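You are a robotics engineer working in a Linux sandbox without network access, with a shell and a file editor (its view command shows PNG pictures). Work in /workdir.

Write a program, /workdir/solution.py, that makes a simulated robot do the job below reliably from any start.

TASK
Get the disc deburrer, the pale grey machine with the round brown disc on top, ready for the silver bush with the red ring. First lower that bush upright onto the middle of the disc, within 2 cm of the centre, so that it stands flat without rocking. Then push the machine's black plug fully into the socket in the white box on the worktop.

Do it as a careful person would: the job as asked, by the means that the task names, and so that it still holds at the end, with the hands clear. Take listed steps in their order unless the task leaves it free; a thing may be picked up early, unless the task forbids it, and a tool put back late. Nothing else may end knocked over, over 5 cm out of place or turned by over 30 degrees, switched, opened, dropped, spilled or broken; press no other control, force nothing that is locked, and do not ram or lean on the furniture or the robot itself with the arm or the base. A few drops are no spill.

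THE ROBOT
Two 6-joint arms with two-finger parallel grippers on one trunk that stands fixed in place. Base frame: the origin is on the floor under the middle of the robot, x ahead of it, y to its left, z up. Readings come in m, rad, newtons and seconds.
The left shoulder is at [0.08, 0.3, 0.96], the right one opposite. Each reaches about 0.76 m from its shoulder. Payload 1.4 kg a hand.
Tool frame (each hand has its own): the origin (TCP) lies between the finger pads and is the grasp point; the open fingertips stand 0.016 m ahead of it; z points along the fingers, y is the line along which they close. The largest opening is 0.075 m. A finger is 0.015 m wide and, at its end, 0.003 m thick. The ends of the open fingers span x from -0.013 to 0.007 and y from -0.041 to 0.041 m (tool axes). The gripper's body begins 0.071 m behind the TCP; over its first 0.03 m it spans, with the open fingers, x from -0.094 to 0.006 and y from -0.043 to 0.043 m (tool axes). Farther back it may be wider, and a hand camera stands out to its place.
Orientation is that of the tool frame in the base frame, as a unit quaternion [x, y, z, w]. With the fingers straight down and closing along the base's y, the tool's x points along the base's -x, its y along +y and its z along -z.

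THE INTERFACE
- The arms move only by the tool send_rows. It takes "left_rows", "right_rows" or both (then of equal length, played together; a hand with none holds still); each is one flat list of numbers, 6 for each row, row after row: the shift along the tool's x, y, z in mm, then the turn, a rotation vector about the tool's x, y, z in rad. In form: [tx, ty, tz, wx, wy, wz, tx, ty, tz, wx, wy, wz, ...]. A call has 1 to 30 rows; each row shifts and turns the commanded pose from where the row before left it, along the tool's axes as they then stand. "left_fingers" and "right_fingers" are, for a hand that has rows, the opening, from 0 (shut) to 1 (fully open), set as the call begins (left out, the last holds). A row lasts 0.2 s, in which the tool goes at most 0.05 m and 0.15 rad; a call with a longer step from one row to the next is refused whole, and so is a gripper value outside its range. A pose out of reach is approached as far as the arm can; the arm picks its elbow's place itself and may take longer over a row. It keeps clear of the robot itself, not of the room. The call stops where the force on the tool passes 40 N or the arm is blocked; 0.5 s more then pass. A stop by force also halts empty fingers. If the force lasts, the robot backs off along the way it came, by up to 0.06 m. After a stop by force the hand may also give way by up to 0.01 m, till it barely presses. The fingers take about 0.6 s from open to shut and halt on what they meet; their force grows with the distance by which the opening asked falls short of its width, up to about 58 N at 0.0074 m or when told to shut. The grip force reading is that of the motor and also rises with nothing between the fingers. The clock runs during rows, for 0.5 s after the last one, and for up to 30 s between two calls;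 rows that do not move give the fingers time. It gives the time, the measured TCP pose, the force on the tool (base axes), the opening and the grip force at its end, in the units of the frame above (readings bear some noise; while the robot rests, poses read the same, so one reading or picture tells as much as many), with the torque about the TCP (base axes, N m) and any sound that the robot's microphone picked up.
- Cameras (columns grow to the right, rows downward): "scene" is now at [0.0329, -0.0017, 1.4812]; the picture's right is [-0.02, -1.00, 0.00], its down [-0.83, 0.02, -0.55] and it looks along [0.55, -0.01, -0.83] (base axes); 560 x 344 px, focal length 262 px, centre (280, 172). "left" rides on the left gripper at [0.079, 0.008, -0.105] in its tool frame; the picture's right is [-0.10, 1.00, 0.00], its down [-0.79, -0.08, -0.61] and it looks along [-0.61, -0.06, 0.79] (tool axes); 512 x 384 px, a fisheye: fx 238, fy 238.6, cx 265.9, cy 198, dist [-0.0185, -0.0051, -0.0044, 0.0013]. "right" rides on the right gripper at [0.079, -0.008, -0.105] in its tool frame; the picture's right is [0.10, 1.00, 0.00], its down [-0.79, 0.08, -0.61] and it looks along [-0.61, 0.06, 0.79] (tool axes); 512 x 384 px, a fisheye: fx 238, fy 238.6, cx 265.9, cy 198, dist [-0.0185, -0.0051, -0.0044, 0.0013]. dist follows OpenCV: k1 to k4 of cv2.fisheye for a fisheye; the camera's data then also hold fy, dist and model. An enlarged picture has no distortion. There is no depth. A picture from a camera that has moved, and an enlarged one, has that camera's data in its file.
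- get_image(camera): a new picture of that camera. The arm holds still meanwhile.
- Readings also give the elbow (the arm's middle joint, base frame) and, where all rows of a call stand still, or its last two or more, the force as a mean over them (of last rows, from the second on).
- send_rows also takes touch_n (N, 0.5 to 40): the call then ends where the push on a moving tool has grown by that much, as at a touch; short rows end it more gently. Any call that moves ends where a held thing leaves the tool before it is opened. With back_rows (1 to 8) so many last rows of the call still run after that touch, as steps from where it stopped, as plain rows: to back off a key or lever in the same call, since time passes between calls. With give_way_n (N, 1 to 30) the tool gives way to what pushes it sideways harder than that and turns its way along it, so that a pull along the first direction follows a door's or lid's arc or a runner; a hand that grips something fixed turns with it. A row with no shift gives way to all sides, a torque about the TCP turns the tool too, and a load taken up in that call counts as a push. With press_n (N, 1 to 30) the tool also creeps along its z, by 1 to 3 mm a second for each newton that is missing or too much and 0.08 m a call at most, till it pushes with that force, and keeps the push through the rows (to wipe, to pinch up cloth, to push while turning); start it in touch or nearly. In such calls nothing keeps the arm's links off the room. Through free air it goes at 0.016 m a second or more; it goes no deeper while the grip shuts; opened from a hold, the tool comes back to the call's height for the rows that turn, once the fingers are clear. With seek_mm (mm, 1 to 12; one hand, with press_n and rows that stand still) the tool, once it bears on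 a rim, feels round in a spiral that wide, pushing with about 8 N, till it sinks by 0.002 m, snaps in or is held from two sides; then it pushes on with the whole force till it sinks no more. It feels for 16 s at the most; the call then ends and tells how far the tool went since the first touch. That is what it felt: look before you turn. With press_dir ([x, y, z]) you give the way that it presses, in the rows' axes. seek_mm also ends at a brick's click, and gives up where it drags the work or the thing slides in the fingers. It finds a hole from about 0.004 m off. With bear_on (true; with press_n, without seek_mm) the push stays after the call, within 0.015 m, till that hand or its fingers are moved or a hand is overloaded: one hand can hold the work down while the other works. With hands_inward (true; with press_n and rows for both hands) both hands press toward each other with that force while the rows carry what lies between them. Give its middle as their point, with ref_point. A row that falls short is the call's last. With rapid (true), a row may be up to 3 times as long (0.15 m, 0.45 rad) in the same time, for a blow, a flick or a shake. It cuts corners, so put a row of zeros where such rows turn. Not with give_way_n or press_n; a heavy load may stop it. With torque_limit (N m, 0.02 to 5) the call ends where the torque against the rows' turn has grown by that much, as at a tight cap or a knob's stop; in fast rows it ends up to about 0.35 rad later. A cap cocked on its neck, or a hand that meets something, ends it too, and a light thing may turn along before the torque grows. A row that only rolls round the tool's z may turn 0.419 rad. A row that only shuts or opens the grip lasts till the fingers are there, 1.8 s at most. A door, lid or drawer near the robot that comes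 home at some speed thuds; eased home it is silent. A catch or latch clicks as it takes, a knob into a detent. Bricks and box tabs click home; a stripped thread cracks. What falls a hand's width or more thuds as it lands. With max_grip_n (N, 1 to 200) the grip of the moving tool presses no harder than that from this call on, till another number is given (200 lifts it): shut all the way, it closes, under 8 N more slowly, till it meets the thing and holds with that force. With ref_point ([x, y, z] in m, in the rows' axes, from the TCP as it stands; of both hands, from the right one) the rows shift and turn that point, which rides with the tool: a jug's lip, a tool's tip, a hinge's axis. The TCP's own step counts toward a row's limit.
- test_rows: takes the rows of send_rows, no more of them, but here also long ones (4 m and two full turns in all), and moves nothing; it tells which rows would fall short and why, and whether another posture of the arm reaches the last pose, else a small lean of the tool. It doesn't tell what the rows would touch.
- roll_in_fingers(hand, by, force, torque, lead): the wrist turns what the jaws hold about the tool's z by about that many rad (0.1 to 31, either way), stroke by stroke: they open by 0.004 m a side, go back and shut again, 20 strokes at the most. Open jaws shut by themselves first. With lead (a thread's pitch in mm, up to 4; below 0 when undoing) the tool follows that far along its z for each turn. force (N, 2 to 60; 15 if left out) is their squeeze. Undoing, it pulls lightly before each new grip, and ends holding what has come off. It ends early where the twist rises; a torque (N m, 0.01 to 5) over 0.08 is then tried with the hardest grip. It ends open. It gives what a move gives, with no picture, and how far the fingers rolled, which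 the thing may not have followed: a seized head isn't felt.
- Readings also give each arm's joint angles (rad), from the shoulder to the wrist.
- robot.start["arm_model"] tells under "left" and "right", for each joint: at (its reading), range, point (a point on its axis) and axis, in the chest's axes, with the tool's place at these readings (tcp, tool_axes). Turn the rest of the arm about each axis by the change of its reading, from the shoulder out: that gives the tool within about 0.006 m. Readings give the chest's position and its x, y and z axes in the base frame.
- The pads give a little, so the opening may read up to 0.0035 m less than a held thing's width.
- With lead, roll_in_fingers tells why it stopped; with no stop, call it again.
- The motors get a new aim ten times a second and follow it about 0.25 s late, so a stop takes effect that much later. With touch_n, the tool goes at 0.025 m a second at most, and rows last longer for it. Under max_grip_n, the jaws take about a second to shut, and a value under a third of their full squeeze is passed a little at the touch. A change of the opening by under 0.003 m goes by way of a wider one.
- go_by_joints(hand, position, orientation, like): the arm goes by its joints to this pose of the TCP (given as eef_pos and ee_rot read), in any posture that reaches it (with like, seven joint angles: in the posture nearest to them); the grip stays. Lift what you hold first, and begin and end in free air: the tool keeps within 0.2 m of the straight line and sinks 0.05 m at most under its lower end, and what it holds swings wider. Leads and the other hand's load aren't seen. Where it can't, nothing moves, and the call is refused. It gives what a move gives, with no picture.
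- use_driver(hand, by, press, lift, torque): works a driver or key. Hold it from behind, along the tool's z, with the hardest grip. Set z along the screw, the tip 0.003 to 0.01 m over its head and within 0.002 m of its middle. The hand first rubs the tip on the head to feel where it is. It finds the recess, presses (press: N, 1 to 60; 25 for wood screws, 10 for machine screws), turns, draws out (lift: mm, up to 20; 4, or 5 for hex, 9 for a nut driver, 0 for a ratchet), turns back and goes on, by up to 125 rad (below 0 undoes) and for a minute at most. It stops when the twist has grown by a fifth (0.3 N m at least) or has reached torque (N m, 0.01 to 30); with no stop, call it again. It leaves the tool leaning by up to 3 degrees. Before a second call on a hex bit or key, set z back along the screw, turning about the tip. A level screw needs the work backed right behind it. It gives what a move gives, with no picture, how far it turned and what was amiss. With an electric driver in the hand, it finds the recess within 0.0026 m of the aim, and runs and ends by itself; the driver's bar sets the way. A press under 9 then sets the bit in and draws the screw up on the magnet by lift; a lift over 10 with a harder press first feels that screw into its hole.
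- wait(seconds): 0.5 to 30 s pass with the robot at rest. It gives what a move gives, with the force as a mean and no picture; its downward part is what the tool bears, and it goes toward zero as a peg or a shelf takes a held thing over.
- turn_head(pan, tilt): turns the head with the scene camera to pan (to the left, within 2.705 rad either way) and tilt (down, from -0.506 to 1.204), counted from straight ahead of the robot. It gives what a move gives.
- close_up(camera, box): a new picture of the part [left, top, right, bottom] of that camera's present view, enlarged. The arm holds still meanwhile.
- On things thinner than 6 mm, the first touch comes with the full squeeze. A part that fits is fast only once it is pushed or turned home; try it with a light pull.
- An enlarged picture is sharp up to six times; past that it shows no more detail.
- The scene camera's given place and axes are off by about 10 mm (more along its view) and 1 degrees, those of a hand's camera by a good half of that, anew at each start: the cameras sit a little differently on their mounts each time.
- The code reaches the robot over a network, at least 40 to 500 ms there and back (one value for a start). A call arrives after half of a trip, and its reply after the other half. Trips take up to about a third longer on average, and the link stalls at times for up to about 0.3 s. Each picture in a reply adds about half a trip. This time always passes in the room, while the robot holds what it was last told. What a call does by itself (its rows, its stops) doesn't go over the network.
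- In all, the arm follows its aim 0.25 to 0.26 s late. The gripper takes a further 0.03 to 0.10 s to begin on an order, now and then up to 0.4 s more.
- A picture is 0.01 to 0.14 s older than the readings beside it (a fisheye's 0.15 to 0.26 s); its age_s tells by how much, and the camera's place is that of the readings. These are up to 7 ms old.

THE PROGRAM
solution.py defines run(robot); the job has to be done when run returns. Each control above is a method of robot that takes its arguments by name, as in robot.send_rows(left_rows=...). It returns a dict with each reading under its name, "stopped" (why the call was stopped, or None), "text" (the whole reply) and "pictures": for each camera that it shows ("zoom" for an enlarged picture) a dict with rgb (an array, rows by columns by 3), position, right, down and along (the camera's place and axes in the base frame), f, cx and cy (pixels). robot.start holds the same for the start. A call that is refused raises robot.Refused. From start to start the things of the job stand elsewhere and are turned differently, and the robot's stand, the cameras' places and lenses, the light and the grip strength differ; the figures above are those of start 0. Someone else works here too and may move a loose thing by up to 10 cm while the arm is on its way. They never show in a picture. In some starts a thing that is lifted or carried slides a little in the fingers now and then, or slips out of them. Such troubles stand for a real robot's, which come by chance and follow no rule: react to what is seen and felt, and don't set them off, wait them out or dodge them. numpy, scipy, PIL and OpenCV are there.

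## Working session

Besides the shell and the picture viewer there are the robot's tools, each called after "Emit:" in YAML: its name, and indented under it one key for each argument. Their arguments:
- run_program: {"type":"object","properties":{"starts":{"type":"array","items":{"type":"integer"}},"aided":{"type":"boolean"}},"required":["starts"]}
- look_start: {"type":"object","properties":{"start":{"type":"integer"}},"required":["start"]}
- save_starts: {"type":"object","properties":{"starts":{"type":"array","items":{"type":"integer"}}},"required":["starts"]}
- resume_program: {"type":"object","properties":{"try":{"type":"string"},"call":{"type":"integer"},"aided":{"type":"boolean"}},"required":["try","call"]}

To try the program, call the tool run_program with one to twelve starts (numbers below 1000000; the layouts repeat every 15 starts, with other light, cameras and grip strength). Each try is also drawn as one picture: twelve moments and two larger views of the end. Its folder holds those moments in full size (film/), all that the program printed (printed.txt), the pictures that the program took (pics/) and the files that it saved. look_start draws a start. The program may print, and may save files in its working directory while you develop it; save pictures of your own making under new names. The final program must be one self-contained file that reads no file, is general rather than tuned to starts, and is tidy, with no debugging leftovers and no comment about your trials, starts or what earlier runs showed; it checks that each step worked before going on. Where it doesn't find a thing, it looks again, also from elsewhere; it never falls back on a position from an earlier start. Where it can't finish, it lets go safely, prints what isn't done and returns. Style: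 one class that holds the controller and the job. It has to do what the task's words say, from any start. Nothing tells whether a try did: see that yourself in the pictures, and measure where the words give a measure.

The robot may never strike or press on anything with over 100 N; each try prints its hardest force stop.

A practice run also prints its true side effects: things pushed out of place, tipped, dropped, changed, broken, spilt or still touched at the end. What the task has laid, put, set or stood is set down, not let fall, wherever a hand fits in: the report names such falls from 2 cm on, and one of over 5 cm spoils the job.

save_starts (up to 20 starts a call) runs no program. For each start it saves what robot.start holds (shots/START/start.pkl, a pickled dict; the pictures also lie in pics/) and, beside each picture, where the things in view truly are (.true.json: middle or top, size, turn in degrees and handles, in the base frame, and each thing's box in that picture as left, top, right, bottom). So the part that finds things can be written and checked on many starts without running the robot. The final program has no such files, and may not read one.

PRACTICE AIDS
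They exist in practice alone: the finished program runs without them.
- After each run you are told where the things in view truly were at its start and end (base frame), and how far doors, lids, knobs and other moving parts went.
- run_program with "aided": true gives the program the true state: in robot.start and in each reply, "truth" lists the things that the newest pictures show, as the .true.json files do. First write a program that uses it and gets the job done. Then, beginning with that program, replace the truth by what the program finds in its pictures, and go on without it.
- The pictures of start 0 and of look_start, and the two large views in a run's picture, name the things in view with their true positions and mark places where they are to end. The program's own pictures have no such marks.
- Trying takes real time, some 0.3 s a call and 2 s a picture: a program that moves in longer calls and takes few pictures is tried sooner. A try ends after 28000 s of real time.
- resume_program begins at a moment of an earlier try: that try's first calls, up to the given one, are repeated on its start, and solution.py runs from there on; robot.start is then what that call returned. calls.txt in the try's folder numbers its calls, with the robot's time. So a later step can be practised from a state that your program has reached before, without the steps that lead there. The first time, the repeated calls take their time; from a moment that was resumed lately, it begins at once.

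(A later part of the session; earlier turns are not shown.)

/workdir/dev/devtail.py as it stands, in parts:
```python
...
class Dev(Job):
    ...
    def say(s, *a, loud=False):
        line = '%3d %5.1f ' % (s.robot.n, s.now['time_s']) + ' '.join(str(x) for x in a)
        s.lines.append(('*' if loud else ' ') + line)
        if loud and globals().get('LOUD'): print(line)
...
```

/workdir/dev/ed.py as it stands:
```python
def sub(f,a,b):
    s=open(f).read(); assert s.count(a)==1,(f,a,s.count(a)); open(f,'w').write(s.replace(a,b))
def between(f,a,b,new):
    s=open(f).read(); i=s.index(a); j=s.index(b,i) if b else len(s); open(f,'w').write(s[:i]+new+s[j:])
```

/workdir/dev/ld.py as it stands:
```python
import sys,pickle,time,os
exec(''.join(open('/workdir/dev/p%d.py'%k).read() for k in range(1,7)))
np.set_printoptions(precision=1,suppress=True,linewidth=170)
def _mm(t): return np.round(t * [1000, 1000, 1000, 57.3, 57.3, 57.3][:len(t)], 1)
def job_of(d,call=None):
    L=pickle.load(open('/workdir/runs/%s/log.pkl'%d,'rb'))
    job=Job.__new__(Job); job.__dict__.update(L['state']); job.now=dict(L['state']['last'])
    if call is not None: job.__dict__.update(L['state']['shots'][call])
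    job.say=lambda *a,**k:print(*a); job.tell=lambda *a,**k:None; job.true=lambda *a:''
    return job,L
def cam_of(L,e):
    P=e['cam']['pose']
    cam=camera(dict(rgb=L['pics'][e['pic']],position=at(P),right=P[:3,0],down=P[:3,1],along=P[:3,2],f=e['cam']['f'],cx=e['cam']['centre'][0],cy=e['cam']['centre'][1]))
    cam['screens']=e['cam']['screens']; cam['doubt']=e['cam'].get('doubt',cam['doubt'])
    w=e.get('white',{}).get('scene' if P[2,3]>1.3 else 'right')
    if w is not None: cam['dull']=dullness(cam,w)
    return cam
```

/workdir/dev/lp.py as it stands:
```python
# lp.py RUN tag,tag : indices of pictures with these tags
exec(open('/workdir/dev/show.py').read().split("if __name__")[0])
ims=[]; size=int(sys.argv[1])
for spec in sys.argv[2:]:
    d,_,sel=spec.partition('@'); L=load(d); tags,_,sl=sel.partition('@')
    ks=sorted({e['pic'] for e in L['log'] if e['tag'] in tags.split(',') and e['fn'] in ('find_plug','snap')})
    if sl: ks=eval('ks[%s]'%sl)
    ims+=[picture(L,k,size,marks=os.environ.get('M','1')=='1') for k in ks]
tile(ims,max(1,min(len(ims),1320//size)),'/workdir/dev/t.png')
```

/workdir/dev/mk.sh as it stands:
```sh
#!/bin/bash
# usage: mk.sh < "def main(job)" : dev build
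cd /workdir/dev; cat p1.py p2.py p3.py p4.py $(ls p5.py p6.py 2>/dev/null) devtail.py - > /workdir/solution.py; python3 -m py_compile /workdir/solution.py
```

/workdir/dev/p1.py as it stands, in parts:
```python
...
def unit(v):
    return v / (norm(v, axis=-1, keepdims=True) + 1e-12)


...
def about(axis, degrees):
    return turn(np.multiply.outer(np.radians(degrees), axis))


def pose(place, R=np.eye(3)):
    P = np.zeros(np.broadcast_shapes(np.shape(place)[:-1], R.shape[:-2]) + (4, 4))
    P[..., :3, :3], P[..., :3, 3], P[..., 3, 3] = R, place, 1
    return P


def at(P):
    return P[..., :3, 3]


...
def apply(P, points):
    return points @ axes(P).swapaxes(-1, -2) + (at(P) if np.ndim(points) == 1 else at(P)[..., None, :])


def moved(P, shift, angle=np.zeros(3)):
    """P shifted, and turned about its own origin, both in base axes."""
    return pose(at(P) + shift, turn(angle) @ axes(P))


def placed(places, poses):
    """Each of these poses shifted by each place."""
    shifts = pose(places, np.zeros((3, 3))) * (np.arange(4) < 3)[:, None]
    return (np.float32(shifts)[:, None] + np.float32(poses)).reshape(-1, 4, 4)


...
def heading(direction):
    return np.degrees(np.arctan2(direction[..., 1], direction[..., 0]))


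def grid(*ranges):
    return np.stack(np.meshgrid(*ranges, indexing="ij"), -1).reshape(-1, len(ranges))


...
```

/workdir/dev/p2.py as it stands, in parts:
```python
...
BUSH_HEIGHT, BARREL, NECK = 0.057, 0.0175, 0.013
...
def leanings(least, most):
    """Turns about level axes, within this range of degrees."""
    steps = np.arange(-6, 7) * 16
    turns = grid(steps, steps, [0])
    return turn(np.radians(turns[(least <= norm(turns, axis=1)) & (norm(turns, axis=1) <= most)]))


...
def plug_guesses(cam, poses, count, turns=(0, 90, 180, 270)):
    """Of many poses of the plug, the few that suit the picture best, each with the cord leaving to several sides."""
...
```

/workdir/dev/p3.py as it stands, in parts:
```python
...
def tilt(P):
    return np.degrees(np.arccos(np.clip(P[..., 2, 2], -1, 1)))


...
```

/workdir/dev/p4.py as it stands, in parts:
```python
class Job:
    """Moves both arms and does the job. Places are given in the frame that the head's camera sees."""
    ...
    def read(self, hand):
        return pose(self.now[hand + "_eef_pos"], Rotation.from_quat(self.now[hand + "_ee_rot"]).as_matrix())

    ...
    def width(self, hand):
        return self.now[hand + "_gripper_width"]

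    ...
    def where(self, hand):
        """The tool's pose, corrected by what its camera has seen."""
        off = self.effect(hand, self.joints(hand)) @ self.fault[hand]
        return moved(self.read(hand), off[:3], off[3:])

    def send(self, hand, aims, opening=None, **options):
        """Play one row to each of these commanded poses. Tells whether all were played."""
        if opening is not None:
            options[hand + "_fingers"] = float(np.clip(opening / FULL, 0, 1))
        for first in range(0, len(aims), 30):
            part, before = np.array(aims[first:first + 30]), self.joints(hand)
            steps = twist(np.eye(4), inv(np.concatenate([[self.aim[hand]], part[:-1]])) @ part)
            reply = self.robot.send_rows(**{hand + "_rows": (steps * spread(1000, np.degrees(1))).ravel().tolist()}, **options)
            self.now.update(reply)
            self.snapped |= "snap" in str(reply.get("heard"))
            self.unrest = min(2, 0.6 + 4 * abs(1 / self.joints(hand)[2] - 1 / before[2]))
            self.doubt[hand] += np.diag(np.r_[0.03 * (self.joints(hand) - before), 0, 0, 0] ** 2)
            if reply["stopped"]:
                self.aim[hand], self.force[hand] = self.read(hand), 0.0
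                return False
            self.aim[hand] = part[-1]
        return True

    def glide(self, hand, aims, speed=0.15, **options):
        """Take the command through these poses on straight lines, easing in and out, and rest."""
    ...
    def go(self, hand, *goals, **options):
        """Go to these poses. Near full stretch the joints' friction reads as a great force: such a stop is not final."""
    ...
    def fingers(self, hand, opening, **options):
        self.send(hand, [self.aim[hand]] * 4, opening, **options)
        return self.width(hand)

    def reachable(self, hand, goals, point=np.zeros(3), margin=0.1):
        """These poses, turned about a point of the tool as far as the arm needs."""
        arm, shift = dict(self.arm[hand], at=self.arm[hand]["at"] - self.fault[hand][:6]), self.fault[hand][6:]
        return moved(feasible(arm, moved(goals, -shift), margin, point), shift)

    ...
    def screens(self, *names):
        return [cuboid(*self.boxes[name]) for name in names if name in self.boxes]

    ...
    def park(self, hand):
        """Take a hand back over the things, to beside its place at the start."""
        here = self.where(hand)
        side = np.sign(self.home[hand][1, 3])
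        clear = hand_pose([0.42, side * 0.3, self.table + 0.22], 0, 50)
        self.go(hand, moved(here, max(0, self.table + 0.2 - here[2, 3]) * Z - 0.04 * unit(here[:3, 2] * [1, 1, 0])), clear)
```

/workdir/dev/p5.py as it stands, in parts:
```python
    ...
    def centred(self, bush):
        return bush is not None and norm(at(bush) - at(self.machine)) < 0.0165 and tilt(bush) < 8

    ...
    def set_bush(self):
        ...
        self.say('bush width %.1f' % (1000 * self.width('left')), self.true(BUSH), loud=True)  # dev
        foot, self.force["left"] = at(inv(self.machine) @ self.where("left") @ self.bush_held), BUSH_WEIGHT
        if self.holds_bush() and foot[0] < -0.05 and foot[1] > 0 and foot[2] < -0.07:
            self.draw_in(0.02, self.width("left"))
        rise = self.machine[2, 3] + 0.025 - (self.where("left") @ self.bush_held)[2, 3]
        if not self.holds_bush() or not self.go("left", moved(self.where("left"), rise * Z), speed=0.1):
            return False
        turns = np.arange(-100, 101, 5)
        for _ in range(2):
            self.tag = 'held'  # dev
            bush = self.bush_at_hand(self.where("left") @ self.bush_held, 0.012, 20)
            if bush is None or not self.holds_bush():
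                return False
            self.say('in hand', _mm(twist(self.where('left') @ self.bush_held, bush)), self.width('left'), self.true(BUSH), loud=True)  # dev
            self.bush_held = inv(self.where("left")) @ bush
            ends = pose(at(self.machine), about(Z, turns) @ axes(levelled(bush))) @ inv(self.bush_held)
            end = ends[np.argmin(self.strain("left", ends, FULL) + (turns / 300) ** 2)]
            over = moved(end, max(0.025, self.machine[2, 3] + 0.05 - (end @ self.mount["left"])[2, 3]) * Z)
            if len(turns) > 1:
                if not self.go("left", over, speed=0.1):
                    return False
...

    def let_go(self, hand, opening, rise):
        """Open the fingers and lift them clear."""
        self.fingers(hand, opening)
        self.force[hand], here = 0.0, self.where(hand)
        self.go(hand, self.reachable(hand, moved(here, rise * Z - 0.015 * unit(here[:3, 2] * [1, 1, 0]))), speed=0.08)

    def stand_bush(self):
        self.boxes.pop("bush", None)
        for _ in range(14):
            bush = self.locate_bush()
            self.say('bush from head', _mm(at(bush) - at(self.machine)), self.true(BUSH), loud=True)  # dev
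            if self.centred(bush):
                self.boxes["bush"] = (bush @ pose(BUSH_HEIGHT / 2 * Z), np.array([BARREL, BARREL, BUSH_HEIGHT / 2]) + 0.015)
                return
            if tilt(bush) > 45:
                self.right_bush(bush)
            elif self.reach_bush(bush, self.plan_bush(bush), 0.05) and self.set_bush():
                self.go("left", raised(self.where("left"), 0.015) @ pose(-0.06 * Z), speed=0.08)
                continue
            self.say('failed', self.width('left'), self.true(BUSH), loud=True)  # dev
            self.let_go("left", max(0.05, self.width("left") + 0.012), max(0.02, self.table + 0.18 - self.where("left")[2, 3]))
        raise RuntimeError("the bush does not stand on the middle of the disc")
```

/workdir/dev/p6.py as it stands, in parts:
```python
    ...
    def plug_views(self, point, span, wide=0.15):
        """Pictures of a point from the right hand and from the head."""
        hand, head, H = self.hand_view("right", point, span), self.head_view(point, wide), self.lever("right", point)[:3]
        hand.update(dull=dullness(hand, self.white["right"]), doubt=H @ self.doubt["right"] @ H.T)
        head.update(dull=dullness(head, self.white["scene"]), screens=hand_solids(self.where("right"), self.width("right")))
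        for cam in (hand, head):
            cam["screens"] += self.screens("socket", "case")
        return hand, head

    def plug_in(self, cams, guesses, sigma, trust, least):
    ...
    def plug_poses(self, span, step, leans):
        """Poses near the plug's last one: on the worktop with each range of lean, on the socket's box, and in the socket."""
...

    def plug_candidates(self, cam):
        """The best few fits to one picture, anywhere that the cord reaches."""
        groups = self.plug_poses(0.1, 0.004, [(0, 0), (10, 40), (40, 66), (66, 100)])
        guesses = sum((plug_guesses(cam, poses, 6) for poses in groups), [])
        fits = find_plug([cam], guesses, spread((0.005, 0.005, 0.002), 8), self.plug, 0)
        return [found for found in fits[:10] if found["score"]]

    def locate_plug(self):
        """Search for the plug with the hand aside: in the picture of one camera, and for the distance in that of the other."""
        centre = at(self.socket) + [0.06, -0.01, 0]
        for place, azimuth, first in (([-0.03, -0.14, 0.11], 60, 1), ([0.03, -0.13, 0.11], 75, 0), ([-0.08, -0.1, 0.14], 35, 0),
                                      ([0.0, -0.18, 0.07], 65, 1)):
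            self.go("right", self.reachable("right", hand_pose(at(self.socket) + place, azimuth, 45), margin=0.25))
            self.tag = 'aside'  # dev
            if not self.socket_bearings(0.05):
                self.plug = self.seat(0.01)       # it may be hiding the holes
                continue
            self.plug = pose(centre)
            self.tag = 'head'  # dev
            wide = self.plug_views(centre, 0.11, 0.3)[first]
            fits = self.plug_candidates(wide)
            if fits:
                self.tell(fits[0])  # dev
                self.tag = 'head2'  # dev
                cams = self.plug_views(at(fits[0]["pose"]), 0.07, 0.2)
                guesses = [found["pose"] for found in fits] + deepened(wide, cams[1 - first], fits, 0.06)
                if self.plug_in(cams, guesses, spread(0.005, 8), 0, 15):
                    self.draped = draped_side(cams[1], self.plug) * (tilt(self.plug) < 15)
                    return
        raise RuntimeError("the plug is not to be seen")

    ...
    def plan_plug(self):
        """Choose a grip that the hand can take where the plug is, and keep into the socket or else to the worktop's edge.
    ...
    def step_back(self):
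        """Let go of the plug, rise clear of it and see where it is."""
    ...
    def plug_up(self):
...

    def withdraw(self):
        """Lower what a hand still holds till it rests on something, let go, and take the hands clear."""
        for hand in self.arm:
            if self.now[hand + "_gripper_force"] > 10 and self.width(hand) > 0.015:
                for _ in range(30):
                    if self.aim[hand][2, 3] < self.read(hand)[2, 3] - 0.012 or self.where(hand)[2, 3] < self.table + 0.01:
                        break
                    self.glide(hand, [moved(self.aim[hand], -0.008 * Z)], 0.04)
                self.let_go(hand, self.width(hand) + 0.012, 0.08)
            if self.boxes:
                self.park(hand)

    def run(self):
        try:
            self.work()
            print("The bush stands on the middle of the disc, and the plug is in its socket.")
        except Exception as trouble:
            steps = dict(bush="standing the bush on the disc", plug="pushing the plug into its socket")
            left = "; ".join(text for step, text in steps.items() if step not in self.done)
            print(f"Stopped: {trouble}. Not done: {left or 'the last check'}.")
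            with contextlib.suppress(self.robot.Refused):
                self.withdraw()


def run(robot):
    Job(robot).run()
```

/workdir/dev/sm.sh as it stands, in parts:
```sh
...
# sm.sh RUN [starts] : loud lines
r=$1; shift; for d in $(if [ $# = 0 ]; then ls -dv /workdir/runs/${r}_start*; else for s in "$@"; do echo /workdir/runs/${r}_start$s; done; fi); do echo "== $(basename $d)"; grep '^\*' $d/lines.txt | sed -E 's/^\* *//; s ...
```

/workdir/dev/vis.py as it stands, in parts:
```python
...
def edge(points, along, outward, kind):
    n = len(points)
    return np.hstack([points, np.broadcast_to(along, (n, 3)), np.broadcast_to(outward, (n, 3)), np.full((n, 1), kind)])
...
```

View /workdir/dev/t.png

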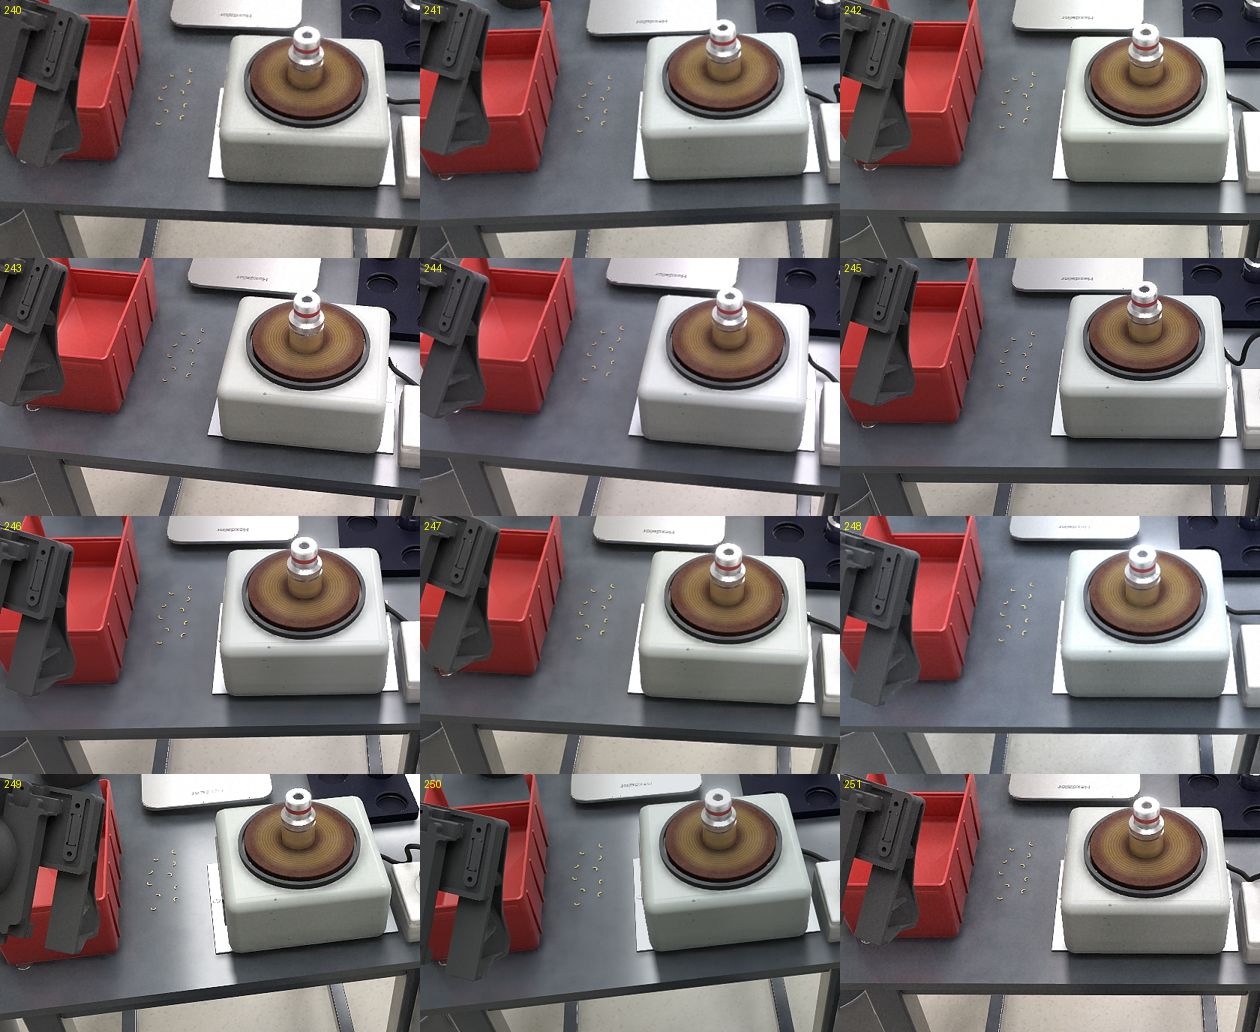

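View /workdir/runs/083_start251/film.png

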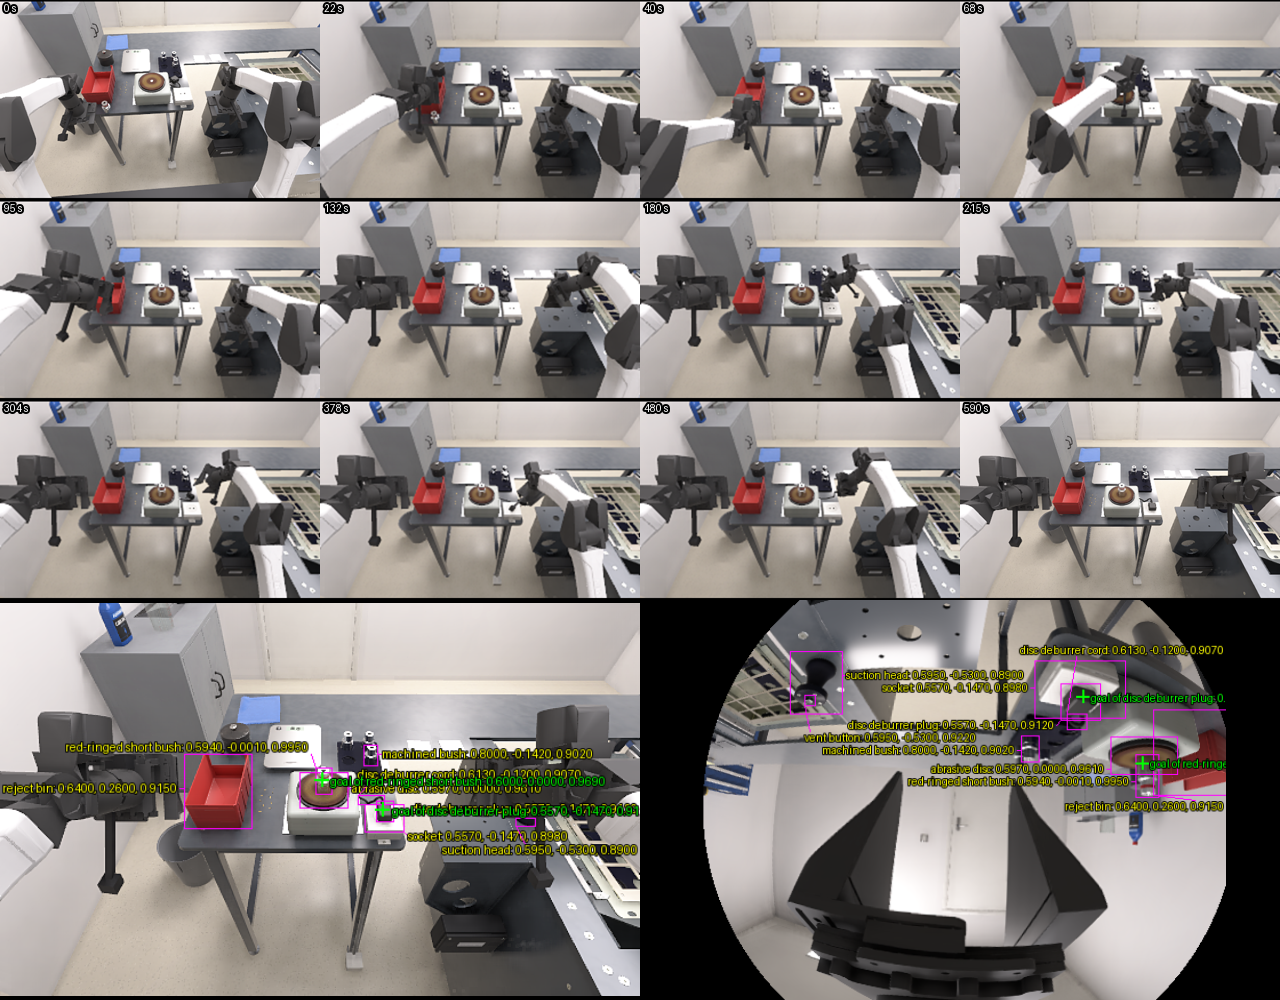

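```bash
cd /workdir/dev; python3 - <<'EOF'
from ed import *
sub('p5.py','''        for _ in range(2):
            self.tag = 'held'  # dev
''','''        for _ in range(2):
            if self.width("left") < NECK + BARREL:      # the fingers are on its neck, perhaps because it has slid down
                self.bush_held = self.bush_held @ pose((at(inv(self.bush_held))[2] - 0.049) * Z)
            self.tag = 'held'  # dev
''')
sub('p5.py','< 0.0165 and tilt','< 0.015 and tilt')
between('p5.py','    def let_go(self','    def stand_bush','''    def unload(self, hand):
        """Lower what a hand may still hold, till it rests on something."""
        for _ in range(30):
            holding = self.now[hand + "_gripper_force"] > 10 and self.width(hand) > 0.015
            if not holding or self.aim[hand][2, 3] < self.read(hand)[2, 3] - 0.012 or self.where(hand)[2, 3] < self.table + 0.01:
                return
            self.glide(hand, [moved(self.aim[hand], -0.008 * Z)], 0.04)

    def let_go(self, hand):
        """Open the fingers and lift them clear."""
        self.fingers(hand, max(0.05, self.width(hand) + 0.012))
        self.force[hand], here = 0.0, self.where(hand)
        way = max(0.02, self.table + 0.18 - here[2, 3]) * Z - 0.015 * unit(here[:3, 2] * [1, 1, 0])
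        self.go(hand, self.reachable(hand, moved(here, way)), speed=0.08)

''')
sub('p5.py','''                continue
            self.say('failed\'''','''                continue
            else:
                self.unload("left")
            self.say('failed\'''')
sub('p5.py','''            self.let_go("left", max(0.05, self.width("left") + 0.012), max(0.02, self.table + 0.18 - self.where("left")[2, 3]))
''','''            self.let_go("left")
''')
between('p6.py','    def withdraw(self):','    def run(self):','''    def withdraw(self):
        """Set down what the hands still hold, and take them clear."""
        for hand in self.arm:
            self.unload(hand)
            self.let_go(hand)
            self.park(hand)

''')
sub('p6.py','''            with contextlib.suppress(self.robot.Refused):
                self.withdraw()
''','''            if self.boxes:
                with contextlib.suppress(self.robot.Refused):
                    self.withdraw()
''')
sub('p4.py','''            if reply["stopped"]:
''','''            if "left the tool" in str(reply["stopped"]):
                print(f"What the {hand} hand held has slipped out.")
            if reply["stopped"]:
''')
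EOF
sed -n '/def stand_bush/,$p' p5.py; grep -n "let_go\|unload" p?.py; bash mk.sh < exp5.py
```

```text
    def stand_bush(self):
        self.boxes.pop("bush", None)
        for _ in range(14):
            bush = self.locate_bush()
            self.say('bush from head', _mm(at(bush) - at(self.machine)), self.true(BUSH), loud=True)  # dev
            if self.centred(bush):
                self.boxes["bush"] = (bush @ pose(BUSH_HEIGHT / 2 * Z), np.array([BARREL, BARREL, BUSH_HEIGHT / 2]) + 0.015)
                return
            if tilt(bush) > 45:
                self.right_bush(bush)
            elif self.reach_bush(bush, self.plan_bush(bush), 0.05) and self.set_bush():
                self.go("left", raised(self.where("left"), 0.015) @ pose(-0.06 * Z), speed=0.08)
                continue
            else:
                self.unload("left")
            self.say('failed', self.width('left'), self.true(BUSH), loud=True)  # dev
            self.let_go("left")
        raise RuntimeError("the bush does not stand on the middle of the disc")

p5.py:202:    def unload(self, hand):
p5.py:210:    def let_go(self, hand):
p5.py:231:                self.unload("left")
p5.py:233:            self.let_go("left")
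p6.py:398:            self.unload(hand)
p6.py:399:            self.let_go(hand)
```

```bash
cd /workdir/dev; M=0 python3 lp.py 330 '080_start56@head,head2@-12:'; python3 - <<'EOF'
exec(open('/workdir/dev/ld.py').read())
job,L=job_of('080_start56')
for k,e in enumerate(L['log']):
    if e['t']>580 and e['fn']=='find_plug': print(k,e['pic'],e['tag'],e['view'],e['views'],_mm(at(e['cam']['pose'])-at(job.socket)))
print(job.edge)
EOF
```

```text
69 69 head 0 1 [-527.4  138.5  597.6]
70 70 head2 0 2 [-108.6 -269.5   99.3]
71 71 head2 1 2 [-527.4  138.5  597.6]
73 73 head 0 1 [ -20.5 -271.4  100.8]
74 74 head2 0 2 [ -19.7 -270.5  100.9]
75 75 head2 1 2 [-527.4  138.5  597.6]
77 77 head 0 1 [-202.2 -195.5  122.2]
78 78 head2 0 2 [-202.7 -194.8  121.8]
79 79 head2 1 2 [-527.4  138.5  597.6]
81 81 head 0 1 [-527.4  138.5  597.6]
82 82 head2 0 2 [ -60.7 -310.    65.4]
83 83 head2 1 2 [-527.4  138.5  597.6]
-0.05349999999999991
```

View /workdir/dev/t.png

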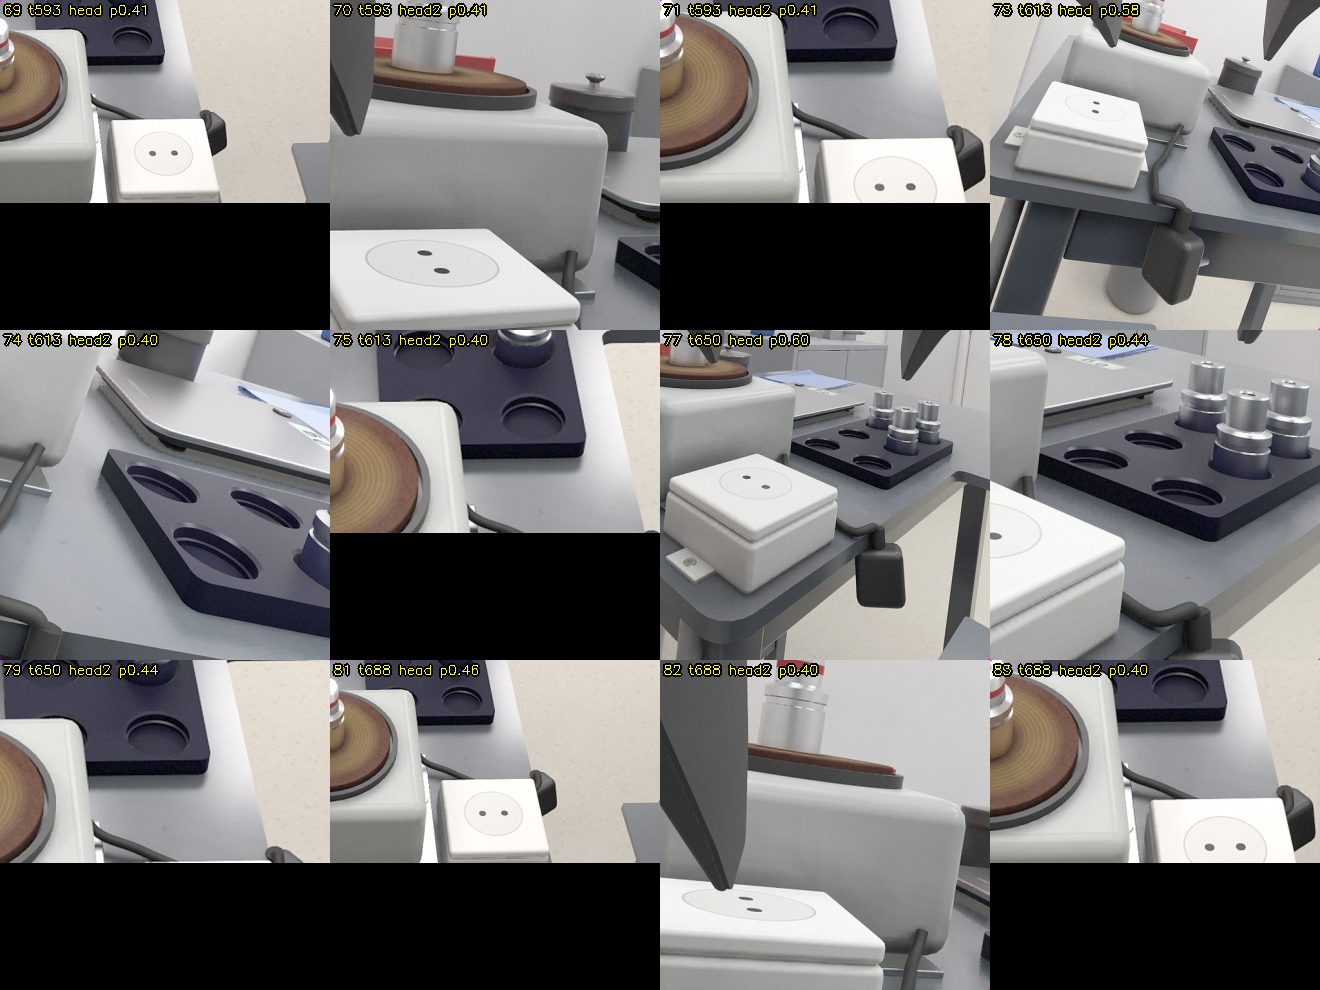

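```bash
cd /workdir/dev; python3 - <<'EOF'
from ed import *
sub('p6.py','''    def plug_candidates(self, cam):
        """The best few fits to one picture, anywhere that the cord reaches."""
        groups = self.plug_poses(0.1, 0.004, [(0, 0), (10, 40), (40, 66), (66, 100)])
        guesses = sum((plug_guesses(cam, poses, 6) for poses in groups), [])
''','''    def dangling(self):
        """Poses in which the plug hangs by its cord over the worktop's edge."""
        places = grid(np.arange(0.03, 0.14, 0.004), self.edge - np.arange(0, 0.03, 0.004), np.arange(-0.1, -0.05, 0.004))
        turns = leanings(0, 17)[:, None] @ about(Z, np.arange(0, 360, 15)) @ about(-X, 90)
        return placed(apply(self.socket, places), pose(0 * Z, turns.reshape(-1, 3, 3)))

    def plug_candidates(self, cam):
        """The best few fits to one picture, anywhere that the cord reaches."""
        groups = self.plug_poses(0.1, 0.004, [(0, 0), (10, 40), (40, 66), (66, 100)])
        guesses = sum((plug_guesses(cam, poses, 6) for poses in groups), plug_guesses(cam, self.dangling(), 6, [0]))
''')
sub('p6.py','''            cam["screens"] += self.screens("socket", "case")
        return hand, head
''','''            cam["screens"] += self.screens("socket", "case", *["table"] * int(point[2] < self.table - 0.01))
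        return hand, head
''')
EOF
cat > t_dg.py <<'EOF'
exec(open('/workdir/dev/ld.py').read())
job,L=job_of('080_start56')
job.plug=pose(at(job.socket)+[0.06,-0.01,0])
for k in (69,73,77,81):
    cam=cam_of(L,L['log'][k]); t=time.time()
    fits=job.plug_candidates(cam)
    print(k,'%.1fs'%(time.time()-t),[(round(f['score'],2),round(f['worth']),_mm(apply(f['pose'],-0.0103*Z)-at(job.socket)),round(heading(f['pose'][:3,0])),round(tilt(f['pose']))) for f in fits[:3]])
EOF
OMP_NUM_THREADS=1 python3 t_dg.py | sed 's/np.float64//g; s/array//g'
```

```text
69 17.1s [((0.56), 8, ([101.6, -77.2, -98.9]), -56, 97), ((0.58), 5, ([108. , -63.1, -98.3]), -149, 75), ((0.56), 4, ([ 68.3, -63.1, -64.3]), -71, 89)]
73 36.9s [((0.7), 28, ([ 88.5, -58.5, -69.3]), 119, 82), ((0.68), 26, ([ 90.8, -53.5, -73. ]), 119, 83), ((0.68), 26, ([ 92.1, -50.1, -76.3]), 119, 81)]
77 39.3s [((0.71), 28, ([ 73.5, -65.8, -70.1]), -62, 99), ((0.71), 26, ([ 83.3, -60.9, -76.5]), -62, 102), ((0.68), 24, ([ 91.8, -56.7, -73. ]), 118, 83)]
81 16.0s [((0.58), 6, ([ 90.9, -70.9, -88.2]), -71, 91), ((0.46), 6, ([38.4, 39.4, 21.3]), 89, 1), ((0.46), 6, ([38.4, 39.4, 21.3]), 89, 1)]
```

```bash
cd /workdir/dev; python3 - <<'EOF'
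from ed import *
sub('p6.py','''    def plug_candidates(self, cam):
        """The best few fits to one picture, anywhere that the cord reaches."""
        groups = self.plug_poses(0.1, 0.004, [(0, 0), (10, 40), (40, 66), (66, 100)])
        guesses = sum((plug_guesses(cam, poses, 6) for poses in groups), plug_guesses(cam, self.dangling(), 6, [0]))
''','''    def plug_candidates(self, cam):
        """The best few fits to one picture, anywhere that the cord reaches."""
        groups = self.plug_poses(0.1, 0.004, [(0, 0), (10, 40), (40, 66), (66, 100)])
        guesses = sum((plug_guesses(cam, poses, 6) for poses in groups), [])
        if at(inv(self.socket) @ cam["pose"])[1] < self.edge - 0.1:
            guesses += plug_guesses(cam, self.dangling(), 6, [0])
''')
EOF
cat > exp_d.py <<'EOF'
RESUME=('080_start56',233)
CAP=1900
def main(job):
    job.force['right']=0.0
    job.step_back()
    Dev.locate_plug0=Job.locate_plug
    first=[1]
    def lp(s):
        if first: first.pop(); return
        Job.locate_plug(s)
    Dev.locate_plug=lp
    job.plug_up()
EOF
bash mk.sh < exp_d.py; sed -n '231,235p' ../runs/080_start56/calls.txt
```

```text
231 574.6 s send_rows
232 576.2 s send_rows
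233 577.9 s send_rows
234 583.5 s send_rows
235 590.1 s send_rows
```

Emit:
resume_program:
  try: "080_start56"
  call: 233
  aided: true

```text
start 56: the program ran to its end; ended at 1904 s after 353 calls; force stops 4, the hardest at 40 N; side effects: none; picture: runs/084_start56/film.png
truly, at the start (base frame, m): red-ringed short bush middle [0.511, 0.219, 0.899], turned 3.0 degrees; abrasive disc middle [0.597, 0.0, 0.961], turned to 0.0 degrees (shut 0.0, open 360.0); disc deburrer plug middle [0.666, -0.121, 0.891], turned -148.0 degrees; socket middle [0.557, -0.147, 0.898], turned 90.0 degrees; reject bin middle [0.64, 0.26, 0.915], turned 90.0 degrees; suction head middle [0.595, -0.53, 0.89], turned 90.0 degrees; vent button middle [0.595, -0.53, 0.922], slid to -0.0 (shut 0.0, open 0.003); disc deburrer cord middle [0.642, -0.119, 0.892]; machined bush middle [0.8, -0.142, 0.902], turned 90.0 degrees; finished part carrier middle [0.8, -0.11, 0.876], turned 90.0 degrees
truly, at the end (base frame, m): red-ringed short bush middle [0.595, -0.001, 0.995], turned -7.0 degrees; abrasive disc middle [0.597, 0.0, 0.961], turned to 2.0 degrees (shut 0.0, open 360.0); disc deburrer plug middle [0.646, -0.203, 0.837], turned 119.0 degrees; socket middle [0.557, -0.147, 0.898], turned 90.0 degrees; disc deburrer cord middle [0.631, -0.151, 0.876]; machined bush middle [0.801, -0.142, 0.902], turned 90.0 degrees; finished part carrier middle [0.801, -0.11, 0.876], turned 90.0 degrees; machined bush middle [0.868, -0.142, 0.902], turned 90.0 degrees; square cover plate middle [0.876, -0.31, 0.871], turned 86.0 degrees; machined bush middle [0.868, -0.077, 0.902], turned 90.0 degrees; reject bin middle [0.64, 0.26, 0.915], turned 90.0 degrees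; suction head middle [0.595, -0.53, 0.89], turned 90.0 degrees; square cover plate middle [0.878, -0.415, 0.871], turned 91.0 degrees; parts scale middle [0.87, 0.09, 0.879], turned 90.0 degrees
truly, parts that move: abrasive disc turns from 0 (shut) to 360 (open) degrees: 0 at the start, 0 to 2 on the way, 2 at the end; vent button slides from 0 (shut) to 3 (open) mm: -0 at the start, -0 to -0 on the way, -0 at the end
dev time cap
```

```bash
cd /workdir/dev; d=$(ls -d ../runs/084*); echo $d; grep -vE 'bearings right True|settle' $d/lines.txt | sed -E 's/^[* ] *//; s/ +/ /g; s/\[ /[/g; s/\.0 / /g; s/\. / /g; s/\.\]/]/g; s/TRUE/T/; s/ gap .* cost/ cost/; s/stopped in row [0-9]+ \([a-z]+ hand\): //' | cut -c1-125 | head -70
```

```text
../runs/084_start56
234 579.5 open T [89 -57 -72] yaw 121 tilt 81
241 594.6 plug head 0.48 0.85 w4 [109 28.8 -21.9] yaw -99 tilt 64 T [89 -57 -72] yaw 121 tilt 81
243 594.6 plug head2 0.39 0.75 w0 [120.8 32.8 -30.6] yaw 180 tilt 63 T [89 -57 -72] yaw 121 tilt 81
248 622 plug head 0.71 1.00 w29 [88.5 -58.6 -69.4] yaw 119 tilt 82 T [89 -57 -72] yaw 121 tilt 81
250 622 plug head2 0.70 0.62 w35 [90.3 -56.2 -70.9] yaw 121 tilt 81 T [89 -57 -72] yaw 121 tilt 81
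250 622 plan e 38 kind (-41, 0) lean -0 yaw -0 roll 15 az 7 open 64 slant 0.5 cost 109.57 [-2 -2.3 18 ]
256 678.6 bearings right False 0.36 0.84 [0 0 0 0 0 0]
258 678.6 plug hover 0.78 0.42 w32 [90.4 -55.9 -70.5] yaw 122 tilt 81 T [89 -57 -72] yaw 121 tilt 81
258 678.6 plan e 39 kind (0, 0) lean -0 yaw -12 roll 10 az 20 open 53 slant 0 cost 116.26 [0 -9 18]
264 701.7 bearings right False 0.25 0.89 [0 0 0 0 0 0]
266 701.7 plug hover 0.79 0.26 w22 [90.6 -56.1 -70.7] yaw 120 tilt 81 T [89 -57 -72] yaw 121 tilt 81
266 701.7 plan e 40 kind (-48, 0) lean -5 yaw 0 roll 15 az 4 open 64 slant 0.5 cost 108.94 [-1.9 -1.7 19 ]
272 725.3 bearings right False 0.32 0.87 [0 0 0 0 0 0]
274 725.3 plug hover 0.76 0.50 w35 [90.2 -55.9 -70.3] yaw 122 tilt 81 T [89 -57 -72] yaw 121 tilt 81
274 725.3 plan e 40 kind (0, 0) lean -0 yaw -12 roll 10 az 20 open 53 slant 0 cost 115.45 [0 -9 18]
279 751.1 bearings right False 0.26 0.91 [0 0 0 0 0 0]
281 751.1 plug low 0.81 0.26 w21 [90.3 -56 -70.8] yaw 122 tilt 79 T [89 -57 -72] yaw 121 tilt 81
282 756.8 at [16.8 -5.3 49.4] T [89 -57 -72] yaw 121 tilt 81
283 758.4 open T [89 -57 -72] yaw 121 tilt 81
289 768.1 plug head 0.44 1.00 w5 [38.4 39.6 21.2] yaw 89 tilt 1 T [89 -57 -72] yaw 121 tilt 81
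291 768.1 plug head2 0.38 0.61 w-1 [121.7 45.5 -32.1] yaw -180 tilt 62 T [89 -57 -72] yaw 121 tilt 81
296 795.4 plug head 0.70 1.00 w29 [88.8 -58.9 -69.2] yaw 119 tilt 82 T [89 -57 -72] yaw 121 tilt 81
298 795.4 plug head2 0.70 0.63 w35 [90.6 -56.3 -71.2] yaw 121 tilt 81 T [89 -57 -72] yaw 121 tilt 81
298 795.4 sunk 0 T [89 -57 -72] yaw 121 tilt 81
298 795.4 plan e 38 kind (0, 0) lean -0 yaw -12 roll 10 az 19 open 53 slant 0 cost 115.60 [0 -9 18]
302 849.6 bearings right False 0.44 0.81 [0 0 0 0 0 0]
304 849.6 plug hover 0.65 0.44 w22 [90.7 -56 -70.9] yaw 122 tilt 82 T [89 -57 -72] yaw 121 tilt 81
304 849.6 plan e 39 kind (0, 0) lean -0 yaw 0 roll 10 az 21 open 46 slant 0.2 cost 117.71 [-0 3 10]
307 865.5 bearings right False 0.42 0.90 [0 0 0 0 0 0]
309 865.5 plug low 0.69 0.40 w27 [90.8 -56.1 -71 ] yaw 121 tilt 81 T [89 -57 -72] yaw 121 tilt 81
309 865.5 at [9.3 -11.8 133.6] T [89 -57 -72] yaw 121 tilt 81
310 870.1 open T [89 -57 -72] yaw 121 tilt 81
316 879 plug head 0.44 0.99 w5 [38.4 40.1 21.2] yaw 91 tilt 0 T [89 -57 -72] yaw 121 tilt 81
318 879 plug head2 0.39 0.67 w-1 [123.7 29.3 -32.6] yaw -179 tilt 63 T [89 -57 -72] yaw 121 tilt 81
323 904.9 plug head 0.69 1.00 w27 [88.8 -58.8 -69.3] yaw 119 tilt 82 T [89 -57 -72] yaw 121 tilt 81
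325 904.9 plug head2 0.69 0.63 w35 [90.9 -56.3 -71 ] yaw 119 tilt 82 T [89 -57 -72] yaw 121 tilt 81
325 904.9 sunk 0 T [89 -57 -72] yaw 121 tilt 81
325 904.9 plan e 37 kind (0, 0) lean -0 yaw -6 roll 10 az 19 open 50 slant 0.1 cost 112.67 [0 -5 18]
327 955 SEND right False the force on the tool passed its limit at 40 N (the r []
330 959.1 bearings right False 0.43 1.00 [0 0 0 0 0 0]
332 959.1 plug hover 0.83 0.27 w22 [96.5 -58.4 -76.4] yaw 119 tilt 84 T [89 -57 -72] yaw 121 tilt 81
332 959.1 plan e 38 kind (0, 0) lean -0 yaw 0 roll 10 az 19 open 46 slant 0.2 cost 110.17 [0 -7 16]
336 976.3 bearings right False 0.33 1.00 [0 0 0 0 0 0]
338 976.3 plug low 0.76 0.37 w28 [96.1 -58.4 -77.4] yaw 121 tilt 78 T [89 -57 -72] yaw 121 tilt 81
338 976.3 at [7.9 8 81.4] T [89 -57 -72] yaw 121 tilt 81
339 983 open T [89 -57 -72] yaw 121 tilt 81
345 992.9 plug head 0.44 1.00 w5 [38.4 39.7 21.2] yaw 89 tilt 1 T [89 -57 -72] yaw 121 tilt 81
347 992.9 plug head2 0.37 0.77 w-2 [113.2 31.4 -23.2] yaw -179 tilt 62 T [89 -57 -72] yaw 121 tilt 81
352 1020.1 plug head 0.65 1.00 w23 [92.5 -51.4 -76.9] yaw 119 tilt 80 T [89 -57 -72] yaw 121 tilt 81
354 1020.1 plug head2 0.68 0.65 w34 [90.6 -56.4 -70.9] yaw 121 tilt 81 T [89 -57 -72] yaw 121 tilt 81
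354 1020.1 sunk 0 T [89 -57 -72] yaw 121 tilt 81
354 1020.1 plan e 38 kind (-41, 0) lean -0 yaw -0 roll 15 az 7 open 64 slant 0.5 cost 111.47 [-2 -2.3 18 ]
359 1075.4 bearings right False 0.34 0.88 [0 0 0 0 0 0]
361 1075.4 plug hover 0.74 0.48 w31 [90.7 -56.2 -70.8] yaw 121 tilt 83 T [89 -57 -72] yaw 121 tilt 81
361 1075.4 plan e 40 kind (0, 0) lean -0 yaw -12 roll 10 az 20 open 53 slant 0 cost 117.66 [0 -9 18]
367 1099 bearings right False 0.34 0.97 [0 0 0 0 0 0]
369 1099 plug hover 0.82 0.27 w22 [90.6 -56 -71.4] yaw 122 tilt 80 T [89 -57 -72] yaw 121 tilt 81
369 1099 plan e 40 kind (-41, 0) lean 5 yaw 0 roll 15 az 8 open 64 slant 0.4 cost 114.37 [-1 -1.2 18.9]
374 1121.4 bearings right False 0.35 0.89 [0 0 0 0 0 0]
376 1121.4 plug hover 0.66 0.48 w27 [90.8 -56.2 -71.1] yaw 122 tilt 81 T [89 -57 -72] yaw 121 tilt 81
376 1121.4 plan e 39 kind (0, 0) lean -0 yaw -12 roll 10 az 20 open 53 slant 0 cost 114.43 [0 -9 18]
382 1146.4 bearings right False 0.27 0.89 [0 0 0 0 0 0]
384 1146.4 plug low 0.87 0.24 w18 [91 -56.3 -71.4] yaw 120 tilt 79 T [89 -57 -72] yaw 121 tilt 81
385 1153 at [3.9 -7.8 33.2] T [89 -57 -72] yaw 121 tilt 81
386 1154.6 open T [90 -56 -72] yaw 121 tilt 83
392 1164.5 plug head 0.43 1.00 w4 [38.4 39.6 21.2] yaw 89 tilt 0 T [89 -56 -72] yaw 119 tilt 84
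394 1164.5 plug head2 0.37 0.76 w-2 [110.3 34.2 -20.8] yaw -180 tilt 62 T [89 -56 -72] yaw 119 tilt 84
399 1192.5 plug head 0.66 1.00 w23 [91.9 -49.2 -76.7] yaw 119 tilt 82 T [89 -56 -72] yaw 119 tilt 84
401 1192.5 plug head2 0.68 0.54 w27 [90.6 -54.7 -71.4] yaw 119 tilt 84 T [89 -56 -72] yaw 119 tilt 84
401 1192.5 sunk 0 T [89 -56 -72] yaw 119 tilt 84
```

```bash
cd /workdir/dev; cat ../runs/07[6-9]_start*/lines.txt ../runs/080_start*/lines.txt | grep -oE 'plan e .* cost [0-9.]+' | awk '{print $NF}' | sort -n | tail -12 | tr '\n' ' '; echo; grep -h 'plan e' ../runs/084_start56/lines.txt | head -3 | sed -E 's/ +/ /g' | cut -c1-200; cat ../runs/07[6-9]_start*/lines.txt ../runs/080_start*/lines.txt | grep -oE 'plan (bush|righting|turning) [0-9.]+' | sort -k3 -n | tail -6 | tr '\n' ';'
```

```text
10.89 11.00 11.15 11.16 11.18 11.31 14.11 14.40 14.71 14.88 20.16 20.28 
*250 622.0 plan e 38 kind (-41, 0) lean -0 yaw -0 roll 15 az 7 open 64 slant 0.5 gap -18.4 pads 6.5 seat 5.2 cost 109.57 [-2. -2.3 18. ]
*258 678.6 plan e 39 kind (0, 0) lean -0 yaw -12 roll 10 az 20 open 53 slant 0.0 gap -19.2 pads 1.8 ledge 7.3 cost 116.26 [ 0. -9. 18.]
*266 701.7 plan e 40 kind (-48, 0) lean -5 yaw 0 roll 15 az 4 open 64 slant 0.5 gap -18.4 pads 5.4 seat 6.3 cost 108.94 [-1.9 -1.7 19. ]
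plan turning 2.42;plan righting 2.82;plan turning 3.23;plan righting 3.76;plan righting 6.06;plan righting 6.73;
```

```bash
cd /workdir/dev; cat > t_dg2.py <<'EOF'
exec(open('/workdir/dev/ld.py').read())
job,L=job_of('080_start56'); job.tried=[]; job.detour=2.5; job.draped=0
for spin in (180,165):
    job.plug=job.socket@pose([0.085,job.edge-0.013,-0.073],about(Z,spin)@about(-X,82)); t=time.time()
    job.plan_plug(); print(time.time()-t)
EOF
OMP_NUM_THREADS=1 timeout 200 python3 t_dg2.py
```

```text
plan e 90 kind (35, 0) lean -35 yaw -6 roll -15 az 111 open 65 slant 0.4 gap -18.8 pads 23.1 ledge 6.9 cost 171.28 [ 2.2 -3.1 15.6]
6.897165060043335
plan e 75 kind (35, 0) lean -35 yaw 0 roll -15 az 98 open 63 slant 0.5 gap -15.3 pads 41.3 ledge 6.9 cost 110.39 [ 3.5 -5.  18.9]
7.129389047622681
```

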